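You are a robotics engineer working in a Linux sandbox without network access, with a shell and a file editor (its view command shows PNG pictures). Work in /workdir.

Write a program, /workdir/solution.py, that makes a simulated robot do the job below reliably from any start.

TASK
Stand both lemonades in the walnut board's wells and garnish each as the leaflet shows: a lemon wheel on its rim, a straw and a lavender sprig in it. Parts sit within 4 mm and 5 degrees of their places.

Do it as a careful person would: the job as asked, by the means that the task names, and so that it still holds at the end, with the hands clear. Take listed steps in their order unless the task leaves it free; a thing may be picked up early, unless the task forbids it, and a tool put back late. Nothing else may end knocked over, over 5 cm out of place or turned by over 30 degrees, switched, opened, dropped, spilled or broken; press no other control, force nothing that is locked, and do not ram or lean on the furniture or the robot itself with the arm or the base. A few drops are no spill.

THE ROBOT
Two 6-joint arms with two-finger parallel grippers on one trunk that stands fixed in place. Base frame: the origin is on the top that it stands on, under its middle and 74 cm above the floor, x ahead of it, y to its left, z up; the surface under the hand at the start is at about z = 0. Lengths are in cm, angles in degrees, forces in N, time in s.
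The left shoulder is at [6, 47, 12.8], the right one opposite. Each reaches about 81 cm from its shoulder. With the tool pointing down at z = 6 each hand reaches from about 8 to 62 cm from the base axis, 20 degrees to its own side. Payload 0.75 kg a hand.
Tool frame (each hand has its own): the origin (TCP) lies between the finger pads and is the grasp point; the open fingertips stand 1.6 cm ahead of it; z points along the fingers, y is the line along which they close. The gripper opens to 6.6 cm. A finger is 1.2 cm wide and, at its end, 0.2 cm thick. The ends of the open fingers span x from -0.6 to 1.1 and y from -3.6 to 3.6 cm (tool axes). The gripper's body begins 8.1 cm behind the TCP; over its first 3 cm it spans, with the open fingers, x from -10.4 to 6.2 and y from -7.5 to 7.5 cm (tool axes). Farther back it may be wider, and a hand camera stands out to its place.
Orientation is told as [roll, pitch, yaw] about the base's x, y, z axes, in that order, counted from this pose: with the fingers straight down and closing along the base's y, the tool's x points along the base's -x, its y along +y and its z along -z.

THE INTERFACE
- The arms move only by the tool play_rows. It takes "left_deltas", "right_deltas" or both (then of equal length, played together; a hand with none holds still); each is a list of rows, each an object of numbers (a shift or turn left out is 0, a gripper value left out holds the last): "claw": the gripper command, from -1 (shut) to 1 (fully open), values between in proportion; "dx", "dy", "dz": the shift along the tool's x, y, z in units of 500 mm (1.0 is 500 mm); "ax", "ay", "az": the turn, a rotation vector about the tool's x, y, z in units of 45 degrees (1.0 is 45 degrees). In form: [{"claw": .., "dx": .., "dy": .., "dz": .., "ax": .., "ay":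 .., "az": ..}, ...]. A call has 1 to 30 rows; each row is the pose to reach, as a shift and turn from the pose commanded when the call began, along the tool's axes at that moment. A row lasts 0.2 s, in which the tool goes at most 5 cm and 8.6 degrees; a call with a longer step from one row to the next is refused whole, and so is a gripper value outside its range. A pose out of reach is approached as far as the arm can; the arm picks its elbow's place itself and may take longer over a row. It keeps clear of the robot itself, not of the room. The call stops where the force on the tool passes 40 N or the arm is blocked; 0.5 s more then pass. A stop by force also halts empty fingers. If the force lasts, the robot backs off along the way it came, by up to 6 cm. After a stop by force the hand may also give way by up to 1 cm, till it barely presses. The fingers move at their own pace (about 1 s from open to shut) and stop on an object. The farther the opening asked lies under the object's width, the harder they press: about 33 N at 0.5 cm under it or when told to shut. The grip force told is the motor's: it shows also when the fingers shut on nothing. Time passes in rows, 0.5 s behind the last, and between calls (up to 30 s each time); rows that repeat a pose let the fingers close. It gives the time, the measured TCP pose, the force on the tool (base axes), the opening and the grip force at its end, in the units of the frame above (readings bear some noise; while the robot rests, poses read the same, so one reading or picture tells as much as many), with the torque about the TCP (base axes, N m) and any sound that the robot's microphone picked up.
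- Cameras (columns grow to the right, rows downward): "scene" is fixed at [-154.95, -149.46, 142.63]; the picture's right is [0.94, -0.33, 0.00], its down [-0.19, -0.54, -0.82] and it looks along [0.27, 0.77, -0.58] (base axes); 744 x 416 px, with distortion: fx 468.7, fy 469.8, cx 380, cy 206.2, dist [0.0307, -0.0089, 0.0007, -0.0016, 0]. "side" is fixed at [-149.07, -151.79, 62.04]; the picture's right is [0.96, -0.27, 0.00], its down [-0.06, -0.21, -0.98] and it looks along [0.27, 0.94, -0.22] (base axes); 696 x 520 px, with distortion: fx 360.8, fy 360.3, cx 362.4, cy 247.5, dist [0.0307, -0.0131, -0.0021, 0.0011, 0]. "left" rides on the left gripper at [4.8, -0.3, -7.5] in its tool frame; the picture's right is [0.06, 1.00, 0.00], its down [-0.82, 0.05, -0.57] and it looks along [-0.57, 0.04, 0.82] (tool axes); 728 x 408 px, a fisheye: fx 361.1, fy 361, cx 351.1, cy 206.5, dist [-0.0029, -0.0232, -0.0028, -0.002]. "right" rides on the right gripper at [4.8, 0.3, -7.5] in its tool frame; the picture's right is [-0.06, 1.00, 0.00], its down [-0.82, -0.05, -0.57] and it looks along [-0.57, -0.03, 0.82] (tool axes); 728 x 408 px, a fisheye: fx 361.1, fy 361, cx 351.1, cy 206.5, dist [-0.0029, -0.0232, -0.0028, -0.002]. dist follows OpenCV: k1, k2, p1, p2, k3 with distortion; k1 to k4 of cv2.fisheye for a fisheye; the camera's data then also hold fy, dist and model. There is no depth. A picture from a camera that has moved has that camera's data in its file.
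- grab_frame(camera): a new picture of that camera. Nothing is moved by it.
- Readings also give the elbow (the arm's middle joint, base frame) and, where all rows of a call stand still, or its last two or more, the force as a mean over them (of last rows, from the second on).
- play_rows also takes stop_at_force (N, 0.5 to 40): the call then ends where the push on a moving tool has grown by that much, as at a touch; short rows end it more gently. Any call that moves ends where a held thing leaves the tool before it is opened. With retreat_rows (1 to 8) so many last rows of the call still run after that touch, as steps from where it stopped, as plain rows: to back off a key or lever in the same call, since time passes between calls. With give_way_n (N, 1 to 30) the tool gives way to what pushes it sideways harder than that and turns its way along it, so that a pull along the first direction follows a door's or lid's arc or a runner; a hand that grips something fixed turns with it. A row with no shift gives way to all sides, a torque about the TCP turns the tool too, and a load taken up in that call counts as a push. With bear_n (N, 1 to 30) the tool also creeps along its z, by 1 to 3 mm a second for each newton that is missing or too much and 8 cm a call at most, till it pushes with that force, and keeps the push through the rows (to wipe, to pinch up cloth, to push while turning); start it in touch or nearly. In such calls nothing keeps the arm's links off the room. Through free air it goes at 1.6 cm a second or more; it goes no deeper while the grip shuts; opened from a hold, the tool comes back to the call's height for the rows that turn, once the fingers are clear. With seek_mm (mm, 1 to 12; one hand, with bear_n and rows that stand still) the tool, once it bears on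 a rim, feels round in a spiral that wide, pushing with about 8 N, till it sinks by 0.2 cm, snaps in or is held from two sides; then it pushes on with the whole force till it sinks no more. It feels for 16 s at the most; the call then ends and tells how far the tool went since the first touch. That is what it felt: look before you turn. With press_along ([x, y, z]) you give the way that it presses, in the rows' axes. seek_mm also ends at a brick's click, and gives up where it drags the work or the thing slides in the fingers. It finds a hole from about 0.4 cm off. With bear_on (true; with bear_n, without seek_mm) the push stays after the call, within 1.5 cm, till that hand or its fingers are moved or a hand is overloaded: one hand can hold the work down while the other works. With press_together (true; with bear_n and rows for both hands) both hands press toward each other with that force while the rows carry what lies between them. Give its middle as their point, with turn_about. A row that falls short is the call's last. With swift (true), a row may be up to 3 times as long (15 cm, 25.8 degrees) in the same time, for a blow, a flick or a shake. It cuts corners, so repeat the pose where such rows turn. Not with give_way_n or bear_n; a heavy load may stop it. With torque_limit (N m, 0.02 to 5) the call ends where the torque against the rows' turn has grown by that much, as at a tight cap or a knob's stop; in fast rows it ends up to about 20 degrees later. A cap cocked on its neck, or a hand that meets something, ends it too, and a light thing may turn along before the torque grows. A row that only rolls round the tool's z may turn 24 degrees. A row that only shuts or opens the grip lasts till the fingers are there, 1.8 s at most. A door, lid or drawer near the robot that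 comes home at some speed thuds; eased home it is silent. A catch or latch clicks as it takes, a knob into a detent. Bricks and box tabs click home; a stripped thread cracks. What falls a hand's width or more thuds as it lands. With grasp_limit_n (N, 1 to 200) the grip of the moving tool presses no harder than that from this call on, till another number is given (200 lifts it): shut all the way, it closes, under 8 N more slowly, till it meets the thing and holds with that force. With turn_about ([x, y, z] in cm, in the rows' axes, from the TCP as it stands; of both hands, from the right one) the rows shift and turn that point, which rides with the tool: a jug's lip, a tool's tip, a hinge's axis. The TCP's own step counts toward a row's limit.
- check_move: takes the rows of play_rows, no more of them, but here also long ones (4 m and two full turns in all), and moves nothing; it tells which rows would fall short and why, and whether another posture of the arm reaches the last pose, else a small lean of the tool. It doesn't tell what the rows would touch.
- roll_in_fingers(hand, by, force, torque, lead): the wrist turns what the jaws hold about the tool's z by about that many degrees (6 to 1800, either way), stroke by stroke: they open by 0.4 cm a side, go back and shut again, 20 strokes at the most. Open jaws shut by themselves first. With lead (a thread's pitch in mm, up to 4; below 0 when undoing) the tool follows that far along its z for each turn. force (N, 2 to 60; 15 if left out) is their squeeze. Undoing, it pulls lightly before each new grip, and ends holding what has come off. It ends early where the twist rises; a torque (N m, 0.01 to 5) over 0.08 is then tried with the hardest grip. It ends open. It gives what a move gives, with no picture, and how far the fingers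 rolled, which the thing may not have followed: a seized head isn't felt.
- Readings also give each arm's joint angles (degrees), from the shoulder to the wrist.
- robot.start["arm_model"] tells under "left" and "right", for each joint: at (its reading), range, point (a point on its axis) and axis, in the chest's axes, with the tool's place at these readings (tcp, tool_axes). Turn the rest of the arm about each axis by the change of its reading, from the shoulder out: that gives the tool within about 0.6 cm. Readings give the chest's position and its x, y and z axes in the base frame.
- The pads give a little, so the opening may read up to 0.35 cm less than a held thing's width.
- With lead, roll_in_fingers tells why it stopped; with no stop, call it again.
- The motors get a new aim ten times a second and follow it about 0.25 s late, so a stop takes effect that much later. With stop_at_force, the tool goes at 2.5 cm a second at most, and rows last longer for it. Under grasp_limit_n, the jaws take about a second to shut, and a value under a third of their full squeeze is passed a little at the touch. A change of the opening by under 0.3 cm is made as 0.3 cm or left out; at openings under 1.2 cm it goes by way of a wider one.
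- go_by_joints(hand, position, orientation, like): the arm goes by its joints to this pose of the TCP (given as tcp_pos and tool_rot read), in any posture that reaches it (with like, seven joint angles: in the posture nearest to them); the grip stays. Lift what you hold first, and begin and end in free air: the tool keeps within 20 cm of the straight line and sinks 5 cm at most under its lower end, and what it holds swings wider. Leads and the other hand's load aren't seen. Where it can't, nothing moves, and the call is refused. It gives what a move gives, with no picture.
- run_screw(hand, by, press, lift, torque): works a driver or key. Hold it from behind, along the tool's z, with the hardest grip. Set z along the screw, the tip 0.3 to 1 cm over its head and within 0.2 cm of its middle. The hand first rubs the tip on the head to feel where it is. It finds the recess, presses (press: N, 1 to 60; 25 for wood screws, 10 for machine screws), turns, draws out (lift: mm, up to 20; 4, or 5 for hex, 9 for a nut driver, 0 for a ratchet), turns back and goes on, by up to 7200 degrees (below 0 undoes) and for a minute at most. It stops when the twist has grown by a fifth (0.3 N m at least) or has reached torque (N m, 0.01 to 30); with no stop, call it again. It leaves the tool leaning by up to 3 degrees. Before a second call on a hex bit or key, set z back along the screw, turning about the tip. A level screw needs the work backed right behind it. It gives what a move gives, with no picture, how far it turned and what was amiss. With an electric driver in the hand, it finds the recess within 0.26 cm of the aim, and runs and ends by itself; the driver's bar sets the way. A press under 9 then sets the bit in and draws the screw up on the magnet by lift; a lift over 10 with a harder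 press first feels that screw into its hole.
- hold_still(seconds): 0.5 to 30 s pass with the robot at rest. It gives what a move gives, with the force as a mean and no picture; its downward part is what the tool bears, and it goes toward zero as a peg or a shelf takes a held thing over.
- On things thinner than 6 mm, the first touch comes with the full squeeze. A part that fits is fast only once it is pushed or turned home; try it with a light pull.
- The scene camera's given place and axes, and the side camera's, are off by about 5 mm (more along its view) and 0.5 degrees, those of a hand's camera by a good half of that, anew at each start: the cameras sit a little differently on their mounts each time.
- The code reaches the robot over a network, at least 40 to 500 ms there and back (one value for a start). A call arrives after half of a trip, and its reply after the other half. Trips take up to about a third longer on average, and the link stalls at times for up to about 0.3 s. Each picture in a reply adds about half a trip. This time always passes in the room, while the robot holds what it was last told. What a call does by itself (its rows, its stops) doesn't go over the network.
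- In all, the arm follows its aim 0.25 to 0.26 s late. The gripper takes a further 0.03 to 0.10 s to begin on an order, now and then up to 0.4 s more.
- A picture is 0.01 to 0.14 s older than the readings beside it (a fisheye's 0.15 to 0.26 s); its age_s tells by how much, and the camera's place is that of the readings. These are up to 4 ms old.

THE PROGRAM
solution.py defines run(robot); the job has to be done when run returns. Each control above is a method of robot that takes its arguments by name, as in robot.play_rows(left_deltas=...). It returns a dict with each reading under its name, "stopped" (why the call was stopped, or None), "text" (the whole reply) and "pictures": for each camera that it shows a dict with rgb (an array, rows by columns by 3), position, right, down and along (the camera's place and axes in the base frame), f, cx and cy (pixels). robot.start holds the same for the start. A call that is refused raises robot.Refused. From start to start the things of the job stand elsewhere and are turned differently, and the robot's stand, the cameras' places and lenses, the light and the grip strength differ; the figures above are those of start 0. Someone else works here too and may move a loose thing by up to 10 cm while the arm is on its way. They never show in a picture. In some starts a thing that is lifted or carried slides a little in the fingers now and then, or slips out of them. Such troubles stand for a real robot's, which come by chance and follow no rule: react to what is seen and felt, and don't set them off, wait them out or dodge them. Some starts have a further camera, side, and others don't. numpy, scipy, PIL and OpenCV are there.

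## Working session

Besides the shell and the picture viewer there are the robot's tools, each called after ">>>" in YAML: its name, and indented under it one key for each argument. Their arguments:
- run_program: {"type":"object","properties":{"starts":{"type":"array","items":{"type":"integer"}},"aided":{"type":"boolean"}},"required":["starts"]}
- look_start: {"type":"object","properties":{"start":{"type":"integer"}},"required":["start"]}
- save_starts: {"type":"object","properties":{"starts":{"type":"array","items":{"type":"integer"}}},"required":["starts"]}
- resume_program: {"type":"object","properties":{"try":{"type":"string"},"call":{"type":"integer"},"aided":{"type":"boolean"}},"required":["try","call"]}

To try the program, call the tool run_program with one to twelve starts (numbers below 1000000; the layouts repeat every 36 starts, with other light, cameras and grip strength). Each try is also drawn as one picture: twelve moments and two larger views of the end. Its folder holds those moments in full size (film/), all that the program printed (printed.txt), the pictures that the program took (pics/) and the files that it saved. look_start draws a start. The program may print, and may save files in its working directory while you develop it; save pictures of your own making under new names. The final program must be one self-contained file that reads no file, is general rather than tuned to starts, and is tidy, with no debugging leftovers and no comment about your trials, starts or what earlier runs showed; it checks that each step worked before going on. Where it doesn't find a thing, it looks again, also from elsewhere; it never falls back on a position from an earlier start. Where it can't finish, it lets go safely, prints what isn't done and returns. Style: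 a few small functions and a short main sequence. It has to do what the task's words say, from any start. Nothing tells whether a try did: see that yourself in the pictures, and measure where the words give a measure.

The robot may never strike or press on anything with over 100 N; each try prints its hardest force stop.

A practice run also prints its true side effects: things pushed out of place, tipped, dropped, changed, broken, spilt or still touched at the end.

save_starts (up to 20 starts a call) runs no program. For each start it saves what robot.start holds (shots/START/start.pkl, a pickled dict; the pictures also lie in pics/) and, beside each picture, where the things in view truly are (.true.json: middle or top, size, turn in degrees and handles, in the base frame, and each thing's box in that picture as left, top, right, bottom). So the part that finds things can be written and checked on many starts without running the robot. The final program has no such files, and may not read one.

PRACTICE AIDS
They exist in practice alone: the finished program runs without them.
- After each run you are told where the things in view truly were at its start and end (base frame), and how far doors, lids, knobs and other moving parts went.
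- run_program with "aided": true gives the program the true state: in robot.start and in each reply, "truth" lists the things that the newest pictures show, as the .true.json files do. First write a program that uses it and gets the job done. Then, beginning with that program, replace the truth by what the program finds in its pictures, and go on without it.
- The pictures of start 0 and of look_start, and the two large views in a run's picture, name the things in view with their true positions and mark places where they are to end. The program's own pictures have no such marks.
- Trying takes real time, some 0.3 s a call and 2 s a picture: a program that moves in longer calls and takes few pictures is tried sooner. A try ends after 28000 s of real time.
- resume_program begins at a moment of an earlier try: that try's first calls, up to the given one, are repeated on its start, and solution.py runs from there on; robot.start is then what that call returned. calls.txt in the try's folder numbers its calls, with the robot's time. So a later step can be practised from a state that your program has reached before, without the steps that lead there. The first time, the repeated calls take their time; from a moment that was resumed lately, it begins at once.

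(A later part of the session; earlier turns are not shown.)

View /tmp/s.png

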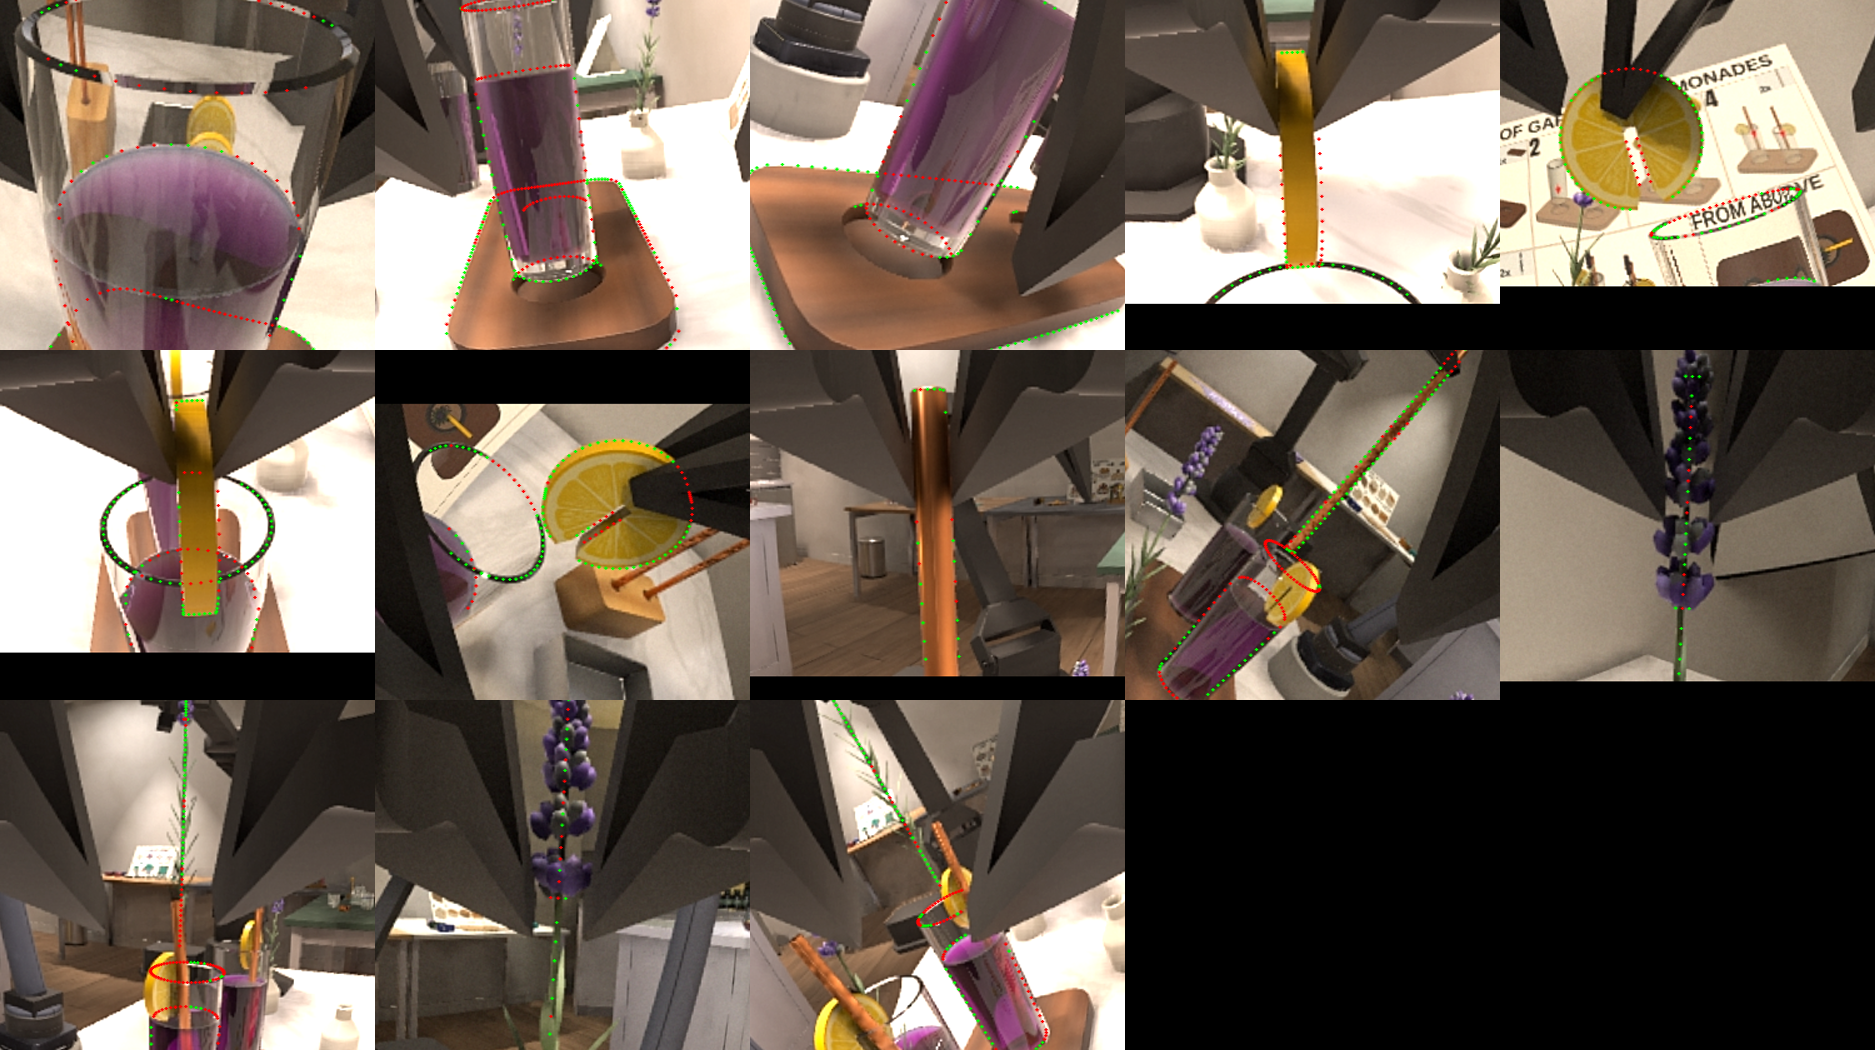

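```bash
cd /workdir; wc -l src/*.py dev/*.py; cat src/a_geom.py src/b_view.py
```

```text
  140 src/a_geom.py
  164 src/b_view.py
  222 src/c_things.py
  183 src/d_arm.py
  115 src/e_plan.py
   76 src/f_cell.py
   72 dev/base.py
   10 dev/cache.py
   30 dev/colours.py
   16 dev/crop.py
   12 dev/crop2.py
   31 dev/data.py
   75 dev/devkit.py
   44 dev/errmodel.py
   46 dev/ex1.py
   26 dev/ex2.py
   71 dev/ex3.py
   45 dev/ex4.py
   73 dev/ex5.py
   52 dev/fingerfit.py
    5 dev/lib.py
   38 dev/rec.py
   15 dev/sheet.py
   23 dev/t_cal.py
    9 dev/t_fk.py
   16 dev/t_survey.py
   27 dev/tools_layout.py
  117 dev/truefit.py
   33 dev/viz.py
 1786 total
"""Two garnished lemonades on the walnut board.

Both arms first calibrate themselves on the board with their hand cameras. The left arm then
stands the glasses in the wells, the right arm sets the lemon wheels and the straws, and the left
arm adds the lavender. Every step is aimed by sight and checked afterwards.

Lengths are in cm and angles in degrees. A pose is [x, y, z, yaw, pitch, tilt] of the TCP: the
fingers point down, lean by pitch toward the heading yaw, and by tilt to its left.
"""
from copy import copy
from itertools import product
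from types import SimpleNamespace

import cv2
import numpy as np
from scipy.ndimage import gaussian_filter, gaussian_filter1d, map_coordinates, maximum_filter1d
from scipy.optimize import least_squares
from scipy.spatial.transform import Rotation

X, Y, Z = np.eye(3)
DOWN = np.diag([-1.0, 1.0, -1.0])
SIDE = {"left": 1, "right": -1}
UPPER_ARM, FOREARM, HAND, KINK = 30.594, 30.0, 19.97, 11.31
JOINT_LOW = np.array([-170, -100, 16, -165, 22, -168])
JOINT_HIGH = np.array([170, 66, 165, 165, 122, 168])
OPEN = 6.6
FRICTION = np.array([0.17, 0.5, 0.5, 0.15, 0.13, 0.15])  # half of each joint's dead band


class Trouble(Exception):
    """A step cannot be done as planned."""


# ---------------------------------------------------------------- geometry

def unit(v):
    return v / (np.linalg.norm(v, axis=-1, keepdims=True) + 1e-12)


def dot(a, b):
    return np.sum(a * b, -1)


def turn(vector):
    """Rotation matrices for rotation vectors in degrees."""
    return Rotation.from_rotvec(np.radians(vector)).as_matrix()


def turned_by(R):
    return np.degrees(Rotation.from_matrix(R).as_rotvec())


def about(axis, angle):
    """Rotation matrices for turns about a unit axis."""
    angle, K = np.radians(angle), np.cross(np.eye(3), axis)
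    return np.eye(3) + np.multiply.outer(np.sin(angle), K) + np.multiply.outer(1 - np.cos(angle), K @ K)


def heading(angle):
    return about(Z, angle) @ X


def bearing(v):
    return np.degrees(np.arctan2(v[..., 1], v[..., 0]))


def wrap(angle, middle=0.0, period=360.0):
    return (angle - middle + period / 2) % period - period / 2 + middle


def ring(n):
    return heading(np.arange(n) * 360.0 / n)


def axes_of(pose):
    """The tool's axes at a pose, as columns."""
    return about(Z, pose[..., 3]) @ about(Y, -pose[..., 4]) @ about(X, pose[..., 5]) @ DOWN


def pose_of(hand, p, R):
    yaw, pitch, tilt = Rotation.from_matrix(R @ DOWN).as_euler("ZYX", degrees=True).T
    return np.concatenate([p, np.stack([wrap(yaw, -65 * SIDE[hand]), -pitch, tilt], -1)], -1)


def shoulder(hand):
    return np.array([6.0, 47.0 * SIDE[hand], 12.8])


def forward(hand, q):
    """TCP, tool axes, elbow and wrist for joint angles."""
    s, (q1, q2, q3, q4, q5, q6) = SIDE[hand], np.moveaxis(q, -1, 0)
    waist = about(Z, -s * q1)
    elbow = shoulder(hand) + UPPER_ARM * (waist @ about(Y, q2 + KINK))[..., 2]
    fore = waist @ about(Y, q2 + q3)
    wrist = elbow + FOREARM * fore[..., 2]
    R = fore @ about(Z, -s * q4) @ about(Y, q5) @ about(Z, -s * q6)
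    return wrist + HAND * R[..., 2], R, elbow, wrist


def inverse(hand, p, R):
    """Joint angles for a TCP and tool axes; out of reach, the elbow comes out past its limit."""
    s, w = SIDE[hand], p - HAND * R[..., 2] - shoulder(hand)
    d = np.linalg.norm(w, axis=-1)
    lean = np.degrees(np.arccos(w[..., 2] / d))
    up, down = (np.degrees(np.arccos(np.clip((a * a + d * d - b * b) / (2 * a * d), -1, 1)))
                for a, b in ((UPPER_ARM, FOREARM), (FOREARM, UPPER_ARM)))
    fore = about(Z, bearing(w)) @ about(Y, lean + down)
    W = np.swapaxes(fore, -1, -2) @ R
    q4 = np.degrees(np.arctan2(W[..., 1, 2], W[..., 0, 2]))
    q5 = np.degrees(np.arccos(np.clip(W[..., 2, 2], -1, 1)))
    q6 = np.degrees(np.arctan2(W[..., 2, 1], -W[..., 2, 0]))
    return np.stack([-s * bearing(w), lean - up - KINK, up + down + KINK, -s * q4, q5, -s * q6], -1)


class Camera:
    """A fisheye picture and where it was taken from."""

    def __init__(self, picture, p, R):
        self.picture, self.p, self.R = picture, p, R
        self.focal = np.array([picture["f"], picture["fy"]])
        self.middle = np.array([picture["cx"], picture["cy"]])
        self.size = np.array(picture["rgb"].shape[1::-1])

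    def stretch(self, angle):
        return np.polyval(np.r_[self.picture["dist"][::-1], 1], np.minimum(angle, 1.25) ** 2)

    def pixels(self, points):
        v = (points - self.p) @ self.R
        angle = np.arctan2(np.hypot(v[..., 0], v[..., 1]), v[..., 2])
        return unit(v[..., :2]) * (angle * self.stretch(angle))[..., None] * self.focal + self.middle

    def rays(self, pixels):
        m = (pixels - self.middle) / self.focal
        angle = radius = np.linalg.norm(m, axis=-1, keepdims=True)
        for _ in range(8):
            angle = radius / self.stretch(angle)
        return np.concatenate([unit(m) * np.sin(angle), np.cos(angle)], -1) @ self.R.T

    def holds(self, pixels, margin=3):
        return np.all((pixels > margin) & (pixels < self.size - 1 - margin), -1)


# ---------------------------------------------------------------- pictures

# A finger in tool axes, y counted from its pad: the edges that the hand's camera sees, and its hull.
FINGER_EDGES = np.array([[1.71, 2.17, -2.78], [0.86, 0.03, 1.70], [-0.13, -0.01, 1.58], [-2.42, 0.64, -4.70]])
FINGER_HULL = np.vstack([FINGER_EDGES, [[2.3, 2.7, -5.0], [2.15, 2.65, -3.5], [2.15, 0.6, -3.5], [1.8, 3.2, -6.5],
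                                        [-2.9, 0.7, -6.2], [-2.0, 3.4, -7.0], [1.5, 0.6, -7.0]]])
# Hues as ranges of log(red / green) and of log(green / blue) in white light.
HUES = {"walnut": (0.12, 0.55, 0.05, 0.5), "lemon": (-0.1, 0.25, 0.55, 3.0), "copper": (0.32, 0.9, 0.3, 1.3),
        "drink": (0.18, 1.0, -1.0, -0.15), "bloom": (-0.05, 0.32, -1.0, -0.15), "leaf": (-0.6, -0.03, 0.08, 0.9)}


def finger_points(points, gap):
    """Points of both fingers at an opening."""
    return ((points + Y * gap / 2) * np.array([[[1, 1, 1]], [[1, -1, 1]]])).reshape(-1, 3)


def sample(image, pixels):
    return map_coordinates(image, [pixels[..., 1], pixels[..., 0]], order=1, mode="nearest")


class View(Camera):
    """A hand camera's picture with its colour maps and the part of it that the fingers leave free."""

    def __init__(self, picture, tool, mount, gap):
        super().__init__(picture, *mount)
        hidden = np.zeros(self.size[::-1], np.uint8)
        for hull in finger_points(FINGER_HULL, gap).reshape(2, -1, 3):
            pixels = self.pixels(np.linspace(hull[:, None], hull[None], 5).reshape(-1, 3))
            cv2.fillConvexPoly(hidden, cv2.convexHull(pixels.astype(np.int32)), 1)
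        self.free = 1 - cv2.dilate(hidden, np.ones((7, 7)))
        self.tool, self.gap, self.p, self.R = tool, gap, tool[0] + tool[1] @ mount[0], tool[1] @ mount[1]
        rgb = picture["rgb"].astype(np.float32) + 6
        grey = (rgb.min(2) > 80) & (rgb.max(2) < np.minimum(255, 1.35 * rgb.min(2)))
        if grey.sum() > 500:
            rgb /= np.median(rgb[grey] / rgb[grey].mean(1, keepdims=True), 0)
        red, green, blue = np.log(cv2.GaussianBlur(rgb, (0, 0), 0.7)).transpose(2, 0, 1)
        self.maps = {"light": np.log(rgb.mean(2)), "blue": rgb[..., 2] / 255,
                     "red": red - green, "yellow": green - blue, "warm": red - blue}

    def at(self, name, pixels):
        if name not in self.maps:
            red, yellow, limits = self.maps["red"], self.maps["yellow"], HUES[name]
            inside = np.min([red - limits[0], limits[1] - red, yellow - limits[2], limits[3] - yellow], 0)
            self.maps[name] = np.clip(0.5 + inside / 0.1, 0, 1)
        return sample(self.maps[name], pixels)

    def shows(self, pixels):
        return self.holds(pixels) & (sample(self.free, pixels) > 0)

    def moved(self, change):
        """This view with the camera shifted and turned about the TCP."""
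        other, D, (p, R) = copy(self), turn(change[3:]), self.tool
        other.tool, other.p, other.R = (p + change[:3], D @ R), p + change[:3] + D @ (self.p - p), D @ self.R
        return other


def probe(view, thing, curve, steps):
    """Look across one curve of a thing's outline.

    Gives, for its points in view: where they are, how their pixels move across the curve with them,
    the curve's normals in the picture, and how much each step along these looks like the edge.
    """
    points, along, outward, response = curve
    points = thing.place(points)
    shown = view.shows(view.pixels(points))
    points, along, outward = points[shown], along[shown] @ thing.R.T, outward[shown] @ thing.R.T
    pixels = view.pixels(points)
    slopes = (view.pixels(points[:, None] + 0.01 * np.eye(3)) - pixels[:, None]) / 0.01
    normals = unit(np.einsum("ni,nij->nj", along, slopes))[:, ::-1] * [1, -1]
    normals *= np.sign(np.einsum("ni,nij,nj->n", outward, slopes, normals))[:, None]
    slopes = dot(slopes, normals[:, None])

    def spots(offset):
        return pixels[:, None] + (steps + offset)[..., None] * normals[:, None]

    strength = response(lambda name, d=0: view.at(name, spots(d)), np.linalg.norm(slopes, axis=1, keepdims=True))
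    return points, slopes, normals, np.maximum(strength, 0) * view.shows(spots(0))


def find_edges(view, thing, reach):
    """Seek a thing's outline in a picture, within reach of where it ought to be.

    Gives the outline's points in view, their slopes, how many pixels outward their edges lie
    (nan where there is none), and the number of each point's curve.
    """
    steps = np.linspace(-1, 1, 49) * max(2.5, reach * view.focal[0] / np.linalg.norm(thing.p - view.p))
    parts = [probe(view, thing, curve, steps) for curve in thing.outline(thing.local(view.p))]
    points, slopes, normals, strength = map(np.concatenate, zip(*parts))
    strength = gaussian_filter1d(strength, max(0.5, 0.4 / (steps[1] - steps[0])), axis=1)
    crests = np.sqrt(np.minimum(strength, 4)) * (strength > 1) * (strength == maximum_filter1d(strength, 3, axis=1))
    crests[:, [0, -1]] = 0
    shifts = (np.linspace(0, 1, 9)[:, None, None] * ring(32)[:, :2]).reshape(-1, 2)
    index = np.rint((normals @ shifts.T + 1) * 24).astype(int)
    votes = np.take_along_axis(gaussian_filter1d(crests, 2.5, axis=1), index, 1).sum(0) * (1 - 0.3 * dot(shifts, shifts))
    crests *= np.exp(-((np.arange(49) - index[:, [np.argmax(votes)]]) / 14) ** 2)
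    gaps = np.where(crests.max(1) > 0.05, steps[np.argmax(crests, 1)], np.nan)
    return points, slopes, gaps, np.repeat(range(len(parts)), [len(part[0]) for part in parts])


def spread(shift, angle):
    """How far something may be off its pose: along x, y and z, then about them."""
    return np.r_[np.broadcast_to(shift, 3), np.broadcast_to(angle, 3)] + 1e-4


FIXED, STRAY = spread(0, 0), spread(0.15, 0.25)  # a view to go by, and one from another posture


def measure(views, things, spreads, reaches=(0.8, 0.4, 0.15, 0.08)):
    """Shift and turn views and things, within their spreads, till the outlines lie on the pictures' edges.

    The result has the moved views and things, their covariance, and for each view and thing how many
    points of the outline are in view (shown) and how many lie on an edge (hits).
    """
    n, spreads = len(views), np.concatenate(spreads)
    x = np.zeros(len(spreads))
    for reach in reaches:
        moved = [item.moved(change) for item, change in zip([*views, *things], x.reshape(-1, 6))]
        rows, notes = [], []
        for i, j in product(range(n), range(n, len(moved))):
            points, slopes, gaps, curves = find_edges(moved[i], moved[j], reach)
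            row = np.zeros((len(points), len(moved), 6))
            for k, centre, sign in ((i, moved[i].tool[0], -1), (j, moved[j].p, 1)):
                row[:, k] = sign * np.c_[slopes, np.radians(np.cross(points - centre, slopes))]
            pair, scale = i * len(things) + j - n, np.linalg.norm(slopes, axis=1)
            rows.append(row.reshape(len(points), len(x)))
            notes.append(np.c_[gaps, np.hypot(0.4, moved[j].FUZZ * scale), 0.2 * reach * scale, 10 * pair + curves])
        gaps, error, slack, curves = np.vstack(notes).T
        found, pairs = ~np.isnan(gaps), (curves // 10).astype(int)
        step, covariance, misses = solve(np.vstack(rows)[found], gaps[found], error[found], slack[found],
                                         curves[found], x, spreads)
        x = x + step
    moved = [item.moved(change) for item, change in zip([*views, *things], x.reshape(-1, 6))]
    shown, hits = (np.bincount(chosen, minlength=n * len(things)).reshape(n, -1)
                   for chosen in (pairs, pairs[found][np.abs(misses) < 2 * error[found]]))
    return SimpleNamespace(views=moved[:n], things=moved[n:], covariance=covariance, shown=shown, hits=hits)


def solve(slopes, gaps, error, slack, curves, x, spreads):
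    """One robust step of measure. Blur and glare may make each curve as a whole seem a little wider or thinner."""
    member = curves[:, None] == np.unique(curves)
    A, prior = np.c_[slopes, member], np.r_[spreads, np.full(member.shape[1], 0.5)] ** -2
    x, misses = np.pad(x, (0, member.shape[1])), np.zeros(len(gaps))
    trust = 1 / (error ** 2 * np.maximum(1, member @ member.sum(0) / 20))
    for _ in range(6):
        weight = trust / (1 + (misses / np.maximum(error, slack)) ** 2) ** 1.5
        covariance = np.linalg.inv(A.T * weight @ A + np.diag(prior))
        step = covariance @ (A.T @ (weight * gaps) - prior * x)
        misses = gaps - A @ step
    return step[:len(spreads)], covariance[:len(spreads), :len(spreads)], misses


def grid(low, high, step):
    return np.stack(np.meshgrid(*(np.arange(a, b, step) for a, b in zip(low, high)), indexing="ij"), -1)


def peaks(score, cells, count, apart):
    """The best cells of a score, no two of them close together."""
    score, cells, best = score.ravel().copy(), cells.reshape(score.size, -1), []
    while len(best) < count and score.max() > 0:
        best.append(cells[np.argmax(score)])
        score[np.linalg.norm(cells[:, :2] - best[-1][:2], axis=1) < apart] = 0
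    return best
```

```bash
cd /workdir; cat src/c_things.py src/d_arm.py
```

```text
# ---------------------------------------------------------------- things
# An outline is a list of curves: points, tangents, outward normals, and a function that tells how much a
# spot looks like that edge (1 and more: enough). It gets at(map, pixels outward) and the pixels to a cm.

def rise(at, name, offset=0.0):
    """How much a map grows outward."""
    return at(name, offset + 0.8) - at(name, offset - 0.8)


def trough(at, name, half):
    """How much lower a map is in a stripe of some half width than on both sides of it."""
    return np.minimum(rise(at, name, half), -rise(at, name, -half))


def prism(eye, rim, normals, up, low, high, count=5):
    """The outline of a prism as an eye sees it."""
    facing, parts = dot(eye - rim, normals) > 0, []
    for height, out in ((low, -up), (high, up)):
        edge = facing != (dot(eye - height * up, out) > 0)
        parts.append((rim[edge] + height * up, np.cross(up, normals[edge]), np.where(facing[:, None], out, normals)[edge]))
    for i in np.flatnonzero(facing != np.roll(facing, 1)):
        parts.append(line(rim[i] + low * up, rim[i] + high * up, normals[i], count))
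    return joined(parts)


def line(a, b, outward, count):
    return np.linspace(a, b, count + 2)[1:-1], np.tile(b - a, (count, 1)), np.tile(outward, (count, 1))


def joined(parts):
    return tuple(map(np.concatenate, zip(*parts)))


def column(low, high, radius, step):
    """Balls [x, y, z, radius] along the z axis."""
    heights = np.linspace(low + radius, high - radius, int(np.ceil((high - low - 2 * radius) / step)) + 1)
    return np.c_[np.outer(heights, Z), np.full(len(heights), radius)]


class Thing:
    """A thing at a pose. Its p is the point by which it is gripped, GRIP above the origin of its shape."""
    GRIP, FUZZ, TURNS = 0.0, 0.025, [np.eye(3)]

    def __init__(self, p, R):
        self.p, self.R = p, R

    def place(self, points):
        return self.p + (points - self.GRIP * Z) @ self.R.T

    def local(self, points):
        return (points - self.p) @ self.R + self.GRIP * Z

    def moved(self, change):
        return type(self)(self.p + change[:3], turn(change[3:]) @ self.R)

    def carried(self, p, R):
        return type(self)(p + R @ self.p, R @ self.R)

    def seen_from(self, p, R):
        return type(self)(R.T @ (self.p - p), R.T @ self.R)

    def balls(self):
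        return self.place(self.BALLS[:, :3]), self.BALLS[:, 3]


class Fingers(Thing):
    """The open fingers, in tool axes."""

    def outline(self, eye):
        edges = zip(FINGER_EDGES, FINGER_EDGES[1:], (X, -Y, -Y), (14, 6, 16))
        curve = map(finger_points, joined(line(*edge) for edge in edges), (OPEN, 0, 0))
        return [(*curve, lambda at, cm: 18 * rise(at, "blue") * (at("blue", -4) < 0.35))]


class Board(Thing):
    """The board, with its x toward the left well."""
    HALF, CORNER, TOP, FLOOR, WELLS, WELL_RADIUS = np.array([12.5, 6.0]), 2.58, 1.7, 0.8, np.outer([6, -6], X), 2.73
    BALLS = np.array([[x, y, -1.3, 3.0] for x in np.linspace(-9.8, 9.8, 6) for y in (-3.3, 0, 3.3)])

    def rim(self, count):
        points = ring(count)[:, :2] * self.HALF
        points /= np.abs(points / self.HALF).max(1, keepdims=True)
        core = np.clip(points, self.CORNER - self.HALF, self.HALF - self.CORNER)
        normals = np.c_[unit(points - core), np.zeros(count)]
        return np.c_[core, np.zeros(count)] + self.CORNER * normals, normals

    def outline(self, eye):
        def edge(at, cm):
            wood = np.maximum(at("warm", -2.5), at("warm", -4.5)) - at("warm", 3) > 0.1
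            return 22 * rise(at, "blue") * wood * (at("blue", 3) > 0.25)

        def well_edge(at, cm):
            return 11 * rise(at, "light") * (at("red", 2.5) > 0.1) * (at("red", -4) > 0.1) * (at("yellow", -4) > 0)

        curves = [(*prism(eye, *self.rim(140), Z, 0, self.TOP, 1), edge)]
        for well in self.WELLS:
            far = ring(40)[dot(ring(40), unit(well - eye)) > 0.15]
            curves.append((well + self.TOP * Z + self.WELL_RADIUS * far, np.cross(Z, far), far, well_edge))
        return curves


class Glass(Thing):
    NAME, HUE, CORE, RADIUS, REST = "glass", "drink", (6, 11), 2.0, 11.5
    GRIP, HEIGHT, LEVEL, RIM = 11.5, 15.0, 11.15, 2.8
    BALLS, SPREAD = column(0, 15, 2.9, 2), spread((1, 1, 0.3), 0.2)

    def outline(self, eye):
        def rim(at, cm):
            return 7 * trough(at, "light", np.maximum(0.8, 0.09 * cm))

        def wall(at, cm):
            return 16 * rise(at, "yellow") * (at("yellow", -2) < 0.1)

        points, along, outward = prism(eye, 2.6 * ring(36), ring(36), Z, 0, self.LEVEL, 14)
        points[:, :2] *= np.interp(points[:, 2:], [0, 10.5, self.LEVEL], [2.47, 2.7, 2.5]) / 2.6
        return [(self.HEIGHT * Z + self.RIM * ring(60), np.cross(Z, ring(60)), ring(60), rim), (points, along, outward, wall)]


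class Wheel(Thing):
    """A lemon wheel about its middle, with y across its faces and the slit downward."""
    NAME, HUE, CORE, RADIUS, REST = "lemon wheel", "lemon", (0.6, 2.2), 0.8, 4.8
    GRIP, SLIT_END, TURNS = 1.6, 0.4, about(Z, np.array([-60, 0, 60]))
    BALLS = np.array([[2 * np.cos(a), 0, 2 * np.sin(a), 0.5] for a in np.radians(np.arange(0, 360, 20))])
    SPREAD = spread((1, 1, 0.3), (0.5, 0.5, 20))

    def outline(self, eye):
        def edge(at, cm):
            return -7 * rise(at, "yellow") * (at("yellow", -2) > 0.4) * (at("red", -2) < 0.35)

        normals = ring(60)[:, [0, 2, 1]]
        curve = prism(eye, 2.5 * normals, normals, Y, -0.35, 0.35)
        curves = [(*(part[(np.abs(curve[0][:, 0]) > 0.6) | (curve[0][:, 2] > 0)] for part in curve), edge)]
        if abs(unit(eye)[1]) > 0.5:
            face = 0.35 * np.sign(eye[1]) * Y
            curves.append((*joined(line(face + [0.2 * s, 0, -1.9], face + [0.2 * s, 0, 0.2], -s * X, 7) for s in (1, -1)), edge))
        return curves


class Straw(Thing):
    NAME, HUE, CORE, RADIUS, REST = "straw", "copper", (7, 19.5), 0.3, 18.9
    GRIP, LENGTH = 18.3, 20.0
    BALLS, SPREAD = column(0, 20, 0.45, 1), spread((1, 1, 0.3), 0.7)

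    def outline(self, eye):
        def edge(at, cm):
            return -8 * rise(at, "warm") * (at("red", -np.maximum(1.5, 0.15 * cm)) > 0.22)

        return [(*prism(eye, 0.4 * ring(16), ring(16), Z, 0, self.LENGTH, 40), edge)]


class Sprig(Thing):
    NAME, HUE, CORE, RADIUS, REST = "lavender sprig", "bloom", (19.7, 21.3), 0.4, 19.5
    GRIP, LENGTH, FUZZ = 20.5, 23.0, 0.08
    TURNS = about(Z, np.arange(0, 360, 60)) @ about(Y, 23)
    BALLS, SPREAD = np.vstack([column(0, 17.7, 0.3, 1), column(17.7, 23, 0.6, 1)]), spread((1, 1, 0.3), (3, 3, 25))

    def outline(self, eye):
        def head(at, cm):
            inside = np.mean([at("yellow", d * cm) for d in (-0.4, -0.2, 0, 0.2, 0.4)], 0)
            return 9 * (np.minimum(at("yellow", -0.75 * cm), at("yellow", 0.75 * cm)) - inside) * (inside < -0.08)

        def stem(at, cm):
            core = np.mean([at("leaf", d * cm) for d in (-0.24, -0.12, -0.06, 0, 0, 0.06, 0.12, 0.24)], 0)
            return 5 * core * (1 - np.minimum(at("leaf", -1.2 * cm), at("leaf", 1.2 * cm))) * (
                1 + np.clip(trough(at, "light", np.maximum(0.8, 0.12 * cm)), 0, 0.3))

        def end(at, cm):
            return 7 * (at("yellow", 0.25 * cm) - at("yellow", -0.25 * cm)) * (at("yellow", -0.25 * cm) < -0.1)

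        side = unit(np.cross(Z, eye))
        ends = joined(line(z * Z - 0.3 * side, z * Z + 0.3 * side, s * Z, 3) for z, s in ((17.7, -1), (22.8, 1)))
        return [(*line(17.8 * Z, 22.6 * Z, side, 20), head), (*line(0 * Z, 17.6 * Z, side, 44), stem), (*ends, end)]


def varied(views, point, count):
    """Some of the views, near to a point and from directions that differ."""
    sights = np.array([view.p - point for view in views]).reshape(-1, 3)
    apart, chosen = np.ones(len(views)), []
    for _ in range(min(count, len(views))):
        chosen.append(np.argmax(apart / np.linalg.norm(sights, axis=1)))
        apart = np.minimum(apart, np.linalg.norm(unit(sights) - unit(sights[chosen[-1]]), axis=1))
    return [views[i] for i in chosen]


def spot(kind, views, low, high):
    """Things of a kind that stand between two corners, the surest first: where the views agree on their hue."""
    cells = grid(low, high, 0.4)
    heights = kind.REST - kind.GRIP + np.linspace(*kind.CORE, 5)
    points = np.dstack([cells, np.zeros(cells.shape[:2])])[:, :, None] + np.outer(heights, Z)
    votes = count = 0
    for view in views:
        pixels = view.pixels(points)
        shown = view.shows(pixels)
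        votes, count = votes + np.mean(view.at(kind.HUE, pixels) * shown, -1), count + shown.mean(-1)
    score = gaussian_filter(np.maximum(votes / (count + 0.8) - 0.3, 0), kind.RADIUS / 0.8) - 0.02
    fits = []
    for cell in peaks(score, cells, 4, 4):
        p = np.r_[cell, kind.REST]
        near = varied([view for view in views if view.shows(view.pixels(p[None]))[0]], p, 6)
        if len(near) > 1:
            spreads = [STRAY] * len(near) + [kind.SPREAD]
            tries = [measure(near, [kind(p, R)], spreads, (1.5, 0.8, 0.4)) for R in kind.TURNS]
            fits.append(measure(near, max(tries, key=lambda fit: fit.hits.sum()).things, spreads))
    return sorted(fits, key=lambda fit: -fit.hits.sum() / (fit.shown.sum() + 30))


def spot_board(view, count=3):
    """Likely poses of the board: a walnut patch of its shape on bright ground."""
    cells = grid((-10, -45), (50, 45), 0.5)
    pixels = view.pixels(np.dstack([cells, np.full(cells.shape[:2], 1.2)]))
    wood, shown = view.at("walnut", pixels), view.shows(pixels)
    bright = (view.at("blue", pixels) > 0.4) * (view.at("red", pixels) < 0.1)
    scores, turns = [], about(Z, np.arange(0, 180, 6))
    for R in turns:
        local = np.abs(grid((-17, -17), (17.1, 17.1), 0.5) @ R[:2, :2])
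        inner, outer = (np.all(local < Board.HALF + margin, -1) * 1.0 for margin in (0, 3))
        scores.append(sum(cv2.filter2D(image * shown, -1, kernel, borderType=cv2.BORDER_CONSTANT) for image, kernel in
                          ((wood - 0.3 - 0.5 * bright, inner), (0.3 * bright - wood, outer - inner))))
    places = np.dstack([cells, np.argmax(scores, 0)])
    return [Board(np.r_[x, y, 0], turns[int(i)]) for x, y, i in peaks(np.max(scores, 0), places, count, 5)]


# ---------------------------------------------------------------- arms

# The hand as balls [x, y, z, radius] in tool axes; the fingers' y is counted from the pad.
FINGER_BALLS = np.array([[0.3, 0.1, 1.1, 0.55], [0.3, 0.4, 0.1, 0.75], [0.2, 0.9, -1.2, 1.0], [0.8, 1.4, -2.7, 1.2],
                         [-0.9, 1.4, -2.7, 1.2], [1.0, 1.6, -4.6, 1.4], [-1.5, 1.6, -4.6, 1.4], [0.6, 2.0, -6.8, 1.8],
                         [-1.5, 2.0, -6.8, 1.8]])
BODY_BALLS = np.array([[-0.4, y, -10.6, 3.0] for y in (-5.2, -1.8, 1.8, 5.2)] + [
    [5.0, 0, -8.3, 1.6], [-8.0, 0, -10.6, 3.0], [-4.5, 0, -11.5, 2.6], [0, 0, -14.5, 4.0], [0, 0, -20, 3.6]])
# Prior spreads of an arm's calibration: six joint offsets, a shift, and a turn of the camera.
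CALIBRATION_SPREAD = np.array([1.5, 1.2, 1.2, 3.5, 1.8, 3.5, 0.35, 0.35, 0.25, 0.2, 0.2, 0.2])


class Arm:
    """One arm: where it truly is, what its camera sees, and how to move it against its joints' friction."""

    def __init__(self, robot, hand):
        self.robot, self.hand = robot, hand
        self.calibration, self.slack, self.load = np.zeros(12), np.zeros(6), np.zeros((0, 4))
        self.read(robot.start)
        p, R = forward(hand, self.q)[:2]
        self.picture = robot.start["pictures"][hand]
        eye, axes = self.given_eye(self.picture)
        self.given_mount = self.mount = R.T @ (eye - p), R.T @ axes

    @staticmethod
    def given_eye(picture):
        axes = np.array([picture["right"], picture["down"], picture["along"]], float).T
        return np.array(picture["position"], float), Rotation.from_matrix(axes).as_matrix()

    def read(self, reply):
        R = Rotation.from_euler("xyz", reply[self.hand + "_tool_rot"], degrees=True).as_matrix() @ DOWN
        self.q = inverse(self.hand, np.array(reply[self.hand + "_tcp_pos"], float), R)
        self.gap, self.reply = reply[self.hand + "_finger_gap"], reply

    def true_tool(self, q, calibration=None):
        calibration = self.calibration if calibration is None else calibration
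        p, R = forward(self.hand, q + calibration[:6])[:2]
        return p + calibration[6:9], R

    def true_mount(self, calibration=None):
        D = turn((self.calibration if calibration is None else calibration)[9:])
        return 1.6 * Z + D @ (self.mount[0] - 1.6 * Z), D @ self.mount[1]

    @property
    def tool(self):
        return self.true_tool(self.q)

    @property
    def pose(self):
        return pose_of(self.hand, *self.tool)

    def joints(self, poses):
        """The readings at which the tool truly has these poses."""
        return inverse(self.hand, poses[..., :3] - self.calibration[6:9], axes_of(poses)) - self.calibration[:6]

    def view_of(self, picture, gap):
        eye, axes = self.given_eye(picture)
        R = axes @ self.given_mount[1].T
        q = inverse(self.hand, eye - R @ self.given_mount[0], R)
        view = View(picture, self.true_tool(q), self.true_mount(), gap)
        view.q = q
        return view

    def look(self):
        self.wait(0.5)
        return self.view_of(self.robot.grab_frame(camera=self.hand)["pictures"][self.hand], self.gap)

    def wait(self, seconds):
        self.read(self.robot.hold_still(seconds=seconds))

    def balls(self, poses, gap=None):
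        """Centres and radii of balls that fill the arm, the hand and its load at some poses."""
        fingers = finger_points(FINGER_BALLS[:, :3], self.gap if gap is None else gap)
        local = np.vstack([fingers, BODY_BALLS[:, :3], self.load[:, :3]])
        hand = poses[..., None, :3] + local @ np.swapaxes(axes_of(poses), -1, -2)
        elbow, wrist = forward(self.hand, self.joints(poses))[2:]
        links = [shoulder(self.hand) + t * (elbow - shoulder(self.hand)) for t in (0.55, 0.7, 0.85, 1)]
        links += [elbow + t * (wrist - elbow) for t in (0.2, 0.4, 0.6, 0.8)]
        radii = np.r_[np.tile(FINGER_BALLS[:, 3], 2), BODY_BALLS[:, 3], self.load[:, 3], [3.2] * 8]
        return np.concatenate([hand, np.stack(links, -2)], -2), radii

    def play(self, poses, **options):
        """Play rows through some poses. Each joint is led by its friction's dead band, and eased at the end."""
        slack, last, aims = self.slack, self.q, [self.q + FRICTION * self.slack]
        for q in self.joints(poses):
            slack, last = np.clip(slack + (q - last) / 0.05, -1, 1), q
            aims.append(q + FRICTION * slack)
        aims = np.array(aims + [aims[-1], last])
        elbow, wrist = forward(self.hand, aims)[2:]
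        aims[:, 1] -= 0.02 * np.linalg.norm((wrist - shoulder(self.hand))[:, :2], axis=1)
        aims[:, 2] -= 0.017 * np.linalg.norm((wrist - elbow)[:, :2], axis=1)
        p, R = forward(self.hand, aims)[:2]
        rows = np.c_[(p[1:] - p[0]) @ R[0] / 50, turned_by(R[0].T @ R[1:]) / 45]
        rows = [dict(zip(("dx", "dy", "dz", "ax", "ay", "az"), row)) for row in rows.tolist()]
        self.read(self.robot.play_rows(**{self.hand + "_deltas": rows}, **options))
        self.slack = np.clip((last - self.q) / FRICTION, -1, 1)
        return not self.reply["stopped"]

    def move(self, *corners, step=2.5, **options):
        """Go straight from corner to corner; False if something stopped the arm."""
        poses = polyline([self.pose, *corners], step, 2 * step)[1:]
        parts = np.array_split(poses, int(np.ceil(len(poses) / 27)))
        return all(self.play(part, **options) for part in parts)

    def settle(self, goal, within=0.1, tries=6, step=1.5):
        """Move to a pose and correct till the readings agree with it."""
        for _ in range(tries):
            self.move(goal, step=step)
            miss = self.pose - goal
            if np.linalg.norm(miss[:3]) < within and np.abs(miss[3:]).max() < 0.3 + 2 * within:
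                break

    def grip(self, gap, force=None):
        limit = {"grasp_limit_n": force} if force else {}
        rows = [{"claw": float(np.clip(2 * gap / OPEN - 1, -1, 1))}] * 4
        self.read(self.robot.play_rows(**{self.hand + "_deltas": rows}, **limit))


def polyline(corners, step, turn_step):
    """Poses along straight lines between corners, evenly spaced."""
    poses = [corners[0]]
    for a, b in zip(corners, corners[1:]):
        n = max(np.linalg.norm((b - a)[:3]) / step, turning(a, b) / turn_step, 1)
        poses += list(np.linspace(a, b, int(np.ceil(n)) + 1)[1:])
    return np.array(poses)


def turning(a, b):
    """An upper bound on the angle through which the tool turns from pose a to pose b."""
    yaw, pitch, tilt = np.moveaxis(np.abs(b - a)[..., 3:], -1, 0)
    lean = np.sin(np.radians(np.maximum(np.abs(a[..., 4]), np.abs(b[..., 4]))))
    return np.sqrt(yaw ** 2 + pitch ** 2 + tilt ** 2 + 2 * yaw * tilt * lean)


def fit_mount(arm, views):
    """Find where the camera sits on the hand, from the open fingers' edges in the mean of some pictures."""
    picture = dict(views[0].picture, rgb=np.mean([view.picture["rgb"] for view in views], 0))
    view = View(picture, (np.zeros(3), np.eye(3)), arm.given_mount, OPEN)
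    view.free[:] = 1
    fit = measure([view], [Fingers(np.zeros(3), np.eye(3))], [spread(0.25, 0.3), FIXED], (0.6, 0.3, 0.15, 0.07, 0.04))
    if fit.hits.sum() > 0.6 * fit.shown.sum():
        arm.mount = fit.views[0].p, fit.views[0].R


def sight_board(view, guesses):
    """Measure a view's camera against the board; None if the board is near none of the guesses.

    Gives the guess, and a function that tells how badly a camera pose and a board go with the picture.
    """
    fits = [measure([view], [guess], [spread(2, 3), FIXED], (2, 1.2, 0.6, 0.3, 0.2)) for guess in guesses]
    fit = max(fits, key=lambda fit: fit.hits.sum() ** 2 / (fit.shown.sum() + 1), default=None)
    if not fit or fit.hits.sum() < max(70, 0.6 * fit.shown.sum()):
        return None
    seen, guess = fit.views[0], fit.things[0]
    whiten = np.linalg.inv(np.linalg.cholesky(fit.covariance[:6, :6] + np.diag(spread(0.1, 0.2) ** 2)))

    def misfit(p, R, board):
        D, lever = guess.R @ board.R.T @ R @ seen.R.T, seen.tool[0] - seen.p
        return whiten @ np.r_[guess.place(board.local(p)) - seen.p + D @ lever - lever, turned_by(D)]

    return guess, misfit


def calibrate(arms, sightings, board):
    """Fit both arms' calibrations and the board's pose to all sightings (arm, readings, misfit) of the board."""
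    def board_at(x):
        return board.moved(np.r_[x[:2], 0, 0, 0, x[2]])

    def misfits(x):
        rows = [x[3:] / np.tile(CALIBRATION_SPREAD, len(arms))]
        for arm, q, misfit in sightings:
            calibration = x[3:].reshape(-1, 12)[arms.index(arm)]
            (p, R), (eye, axes) = arm.true_tool(q, calibration), arm.true_mount(calibration)
            row = misfit(p + R @ eye, R @ axes, board_at(x))
            rows.append(row / (1 + row @ row / 40) ** 0.25)
        return np.concatenate(rows)

    x = least_squares(misfits, np.concatenate([np.zeros(3)] + [arm.calibration for arm in arms]), max_nfev=12).x
    for arm, calibration in zip(arms, x[3:].reshape(-1, 12)):
        arm.calibration = calibration
    return board_at(x)
```

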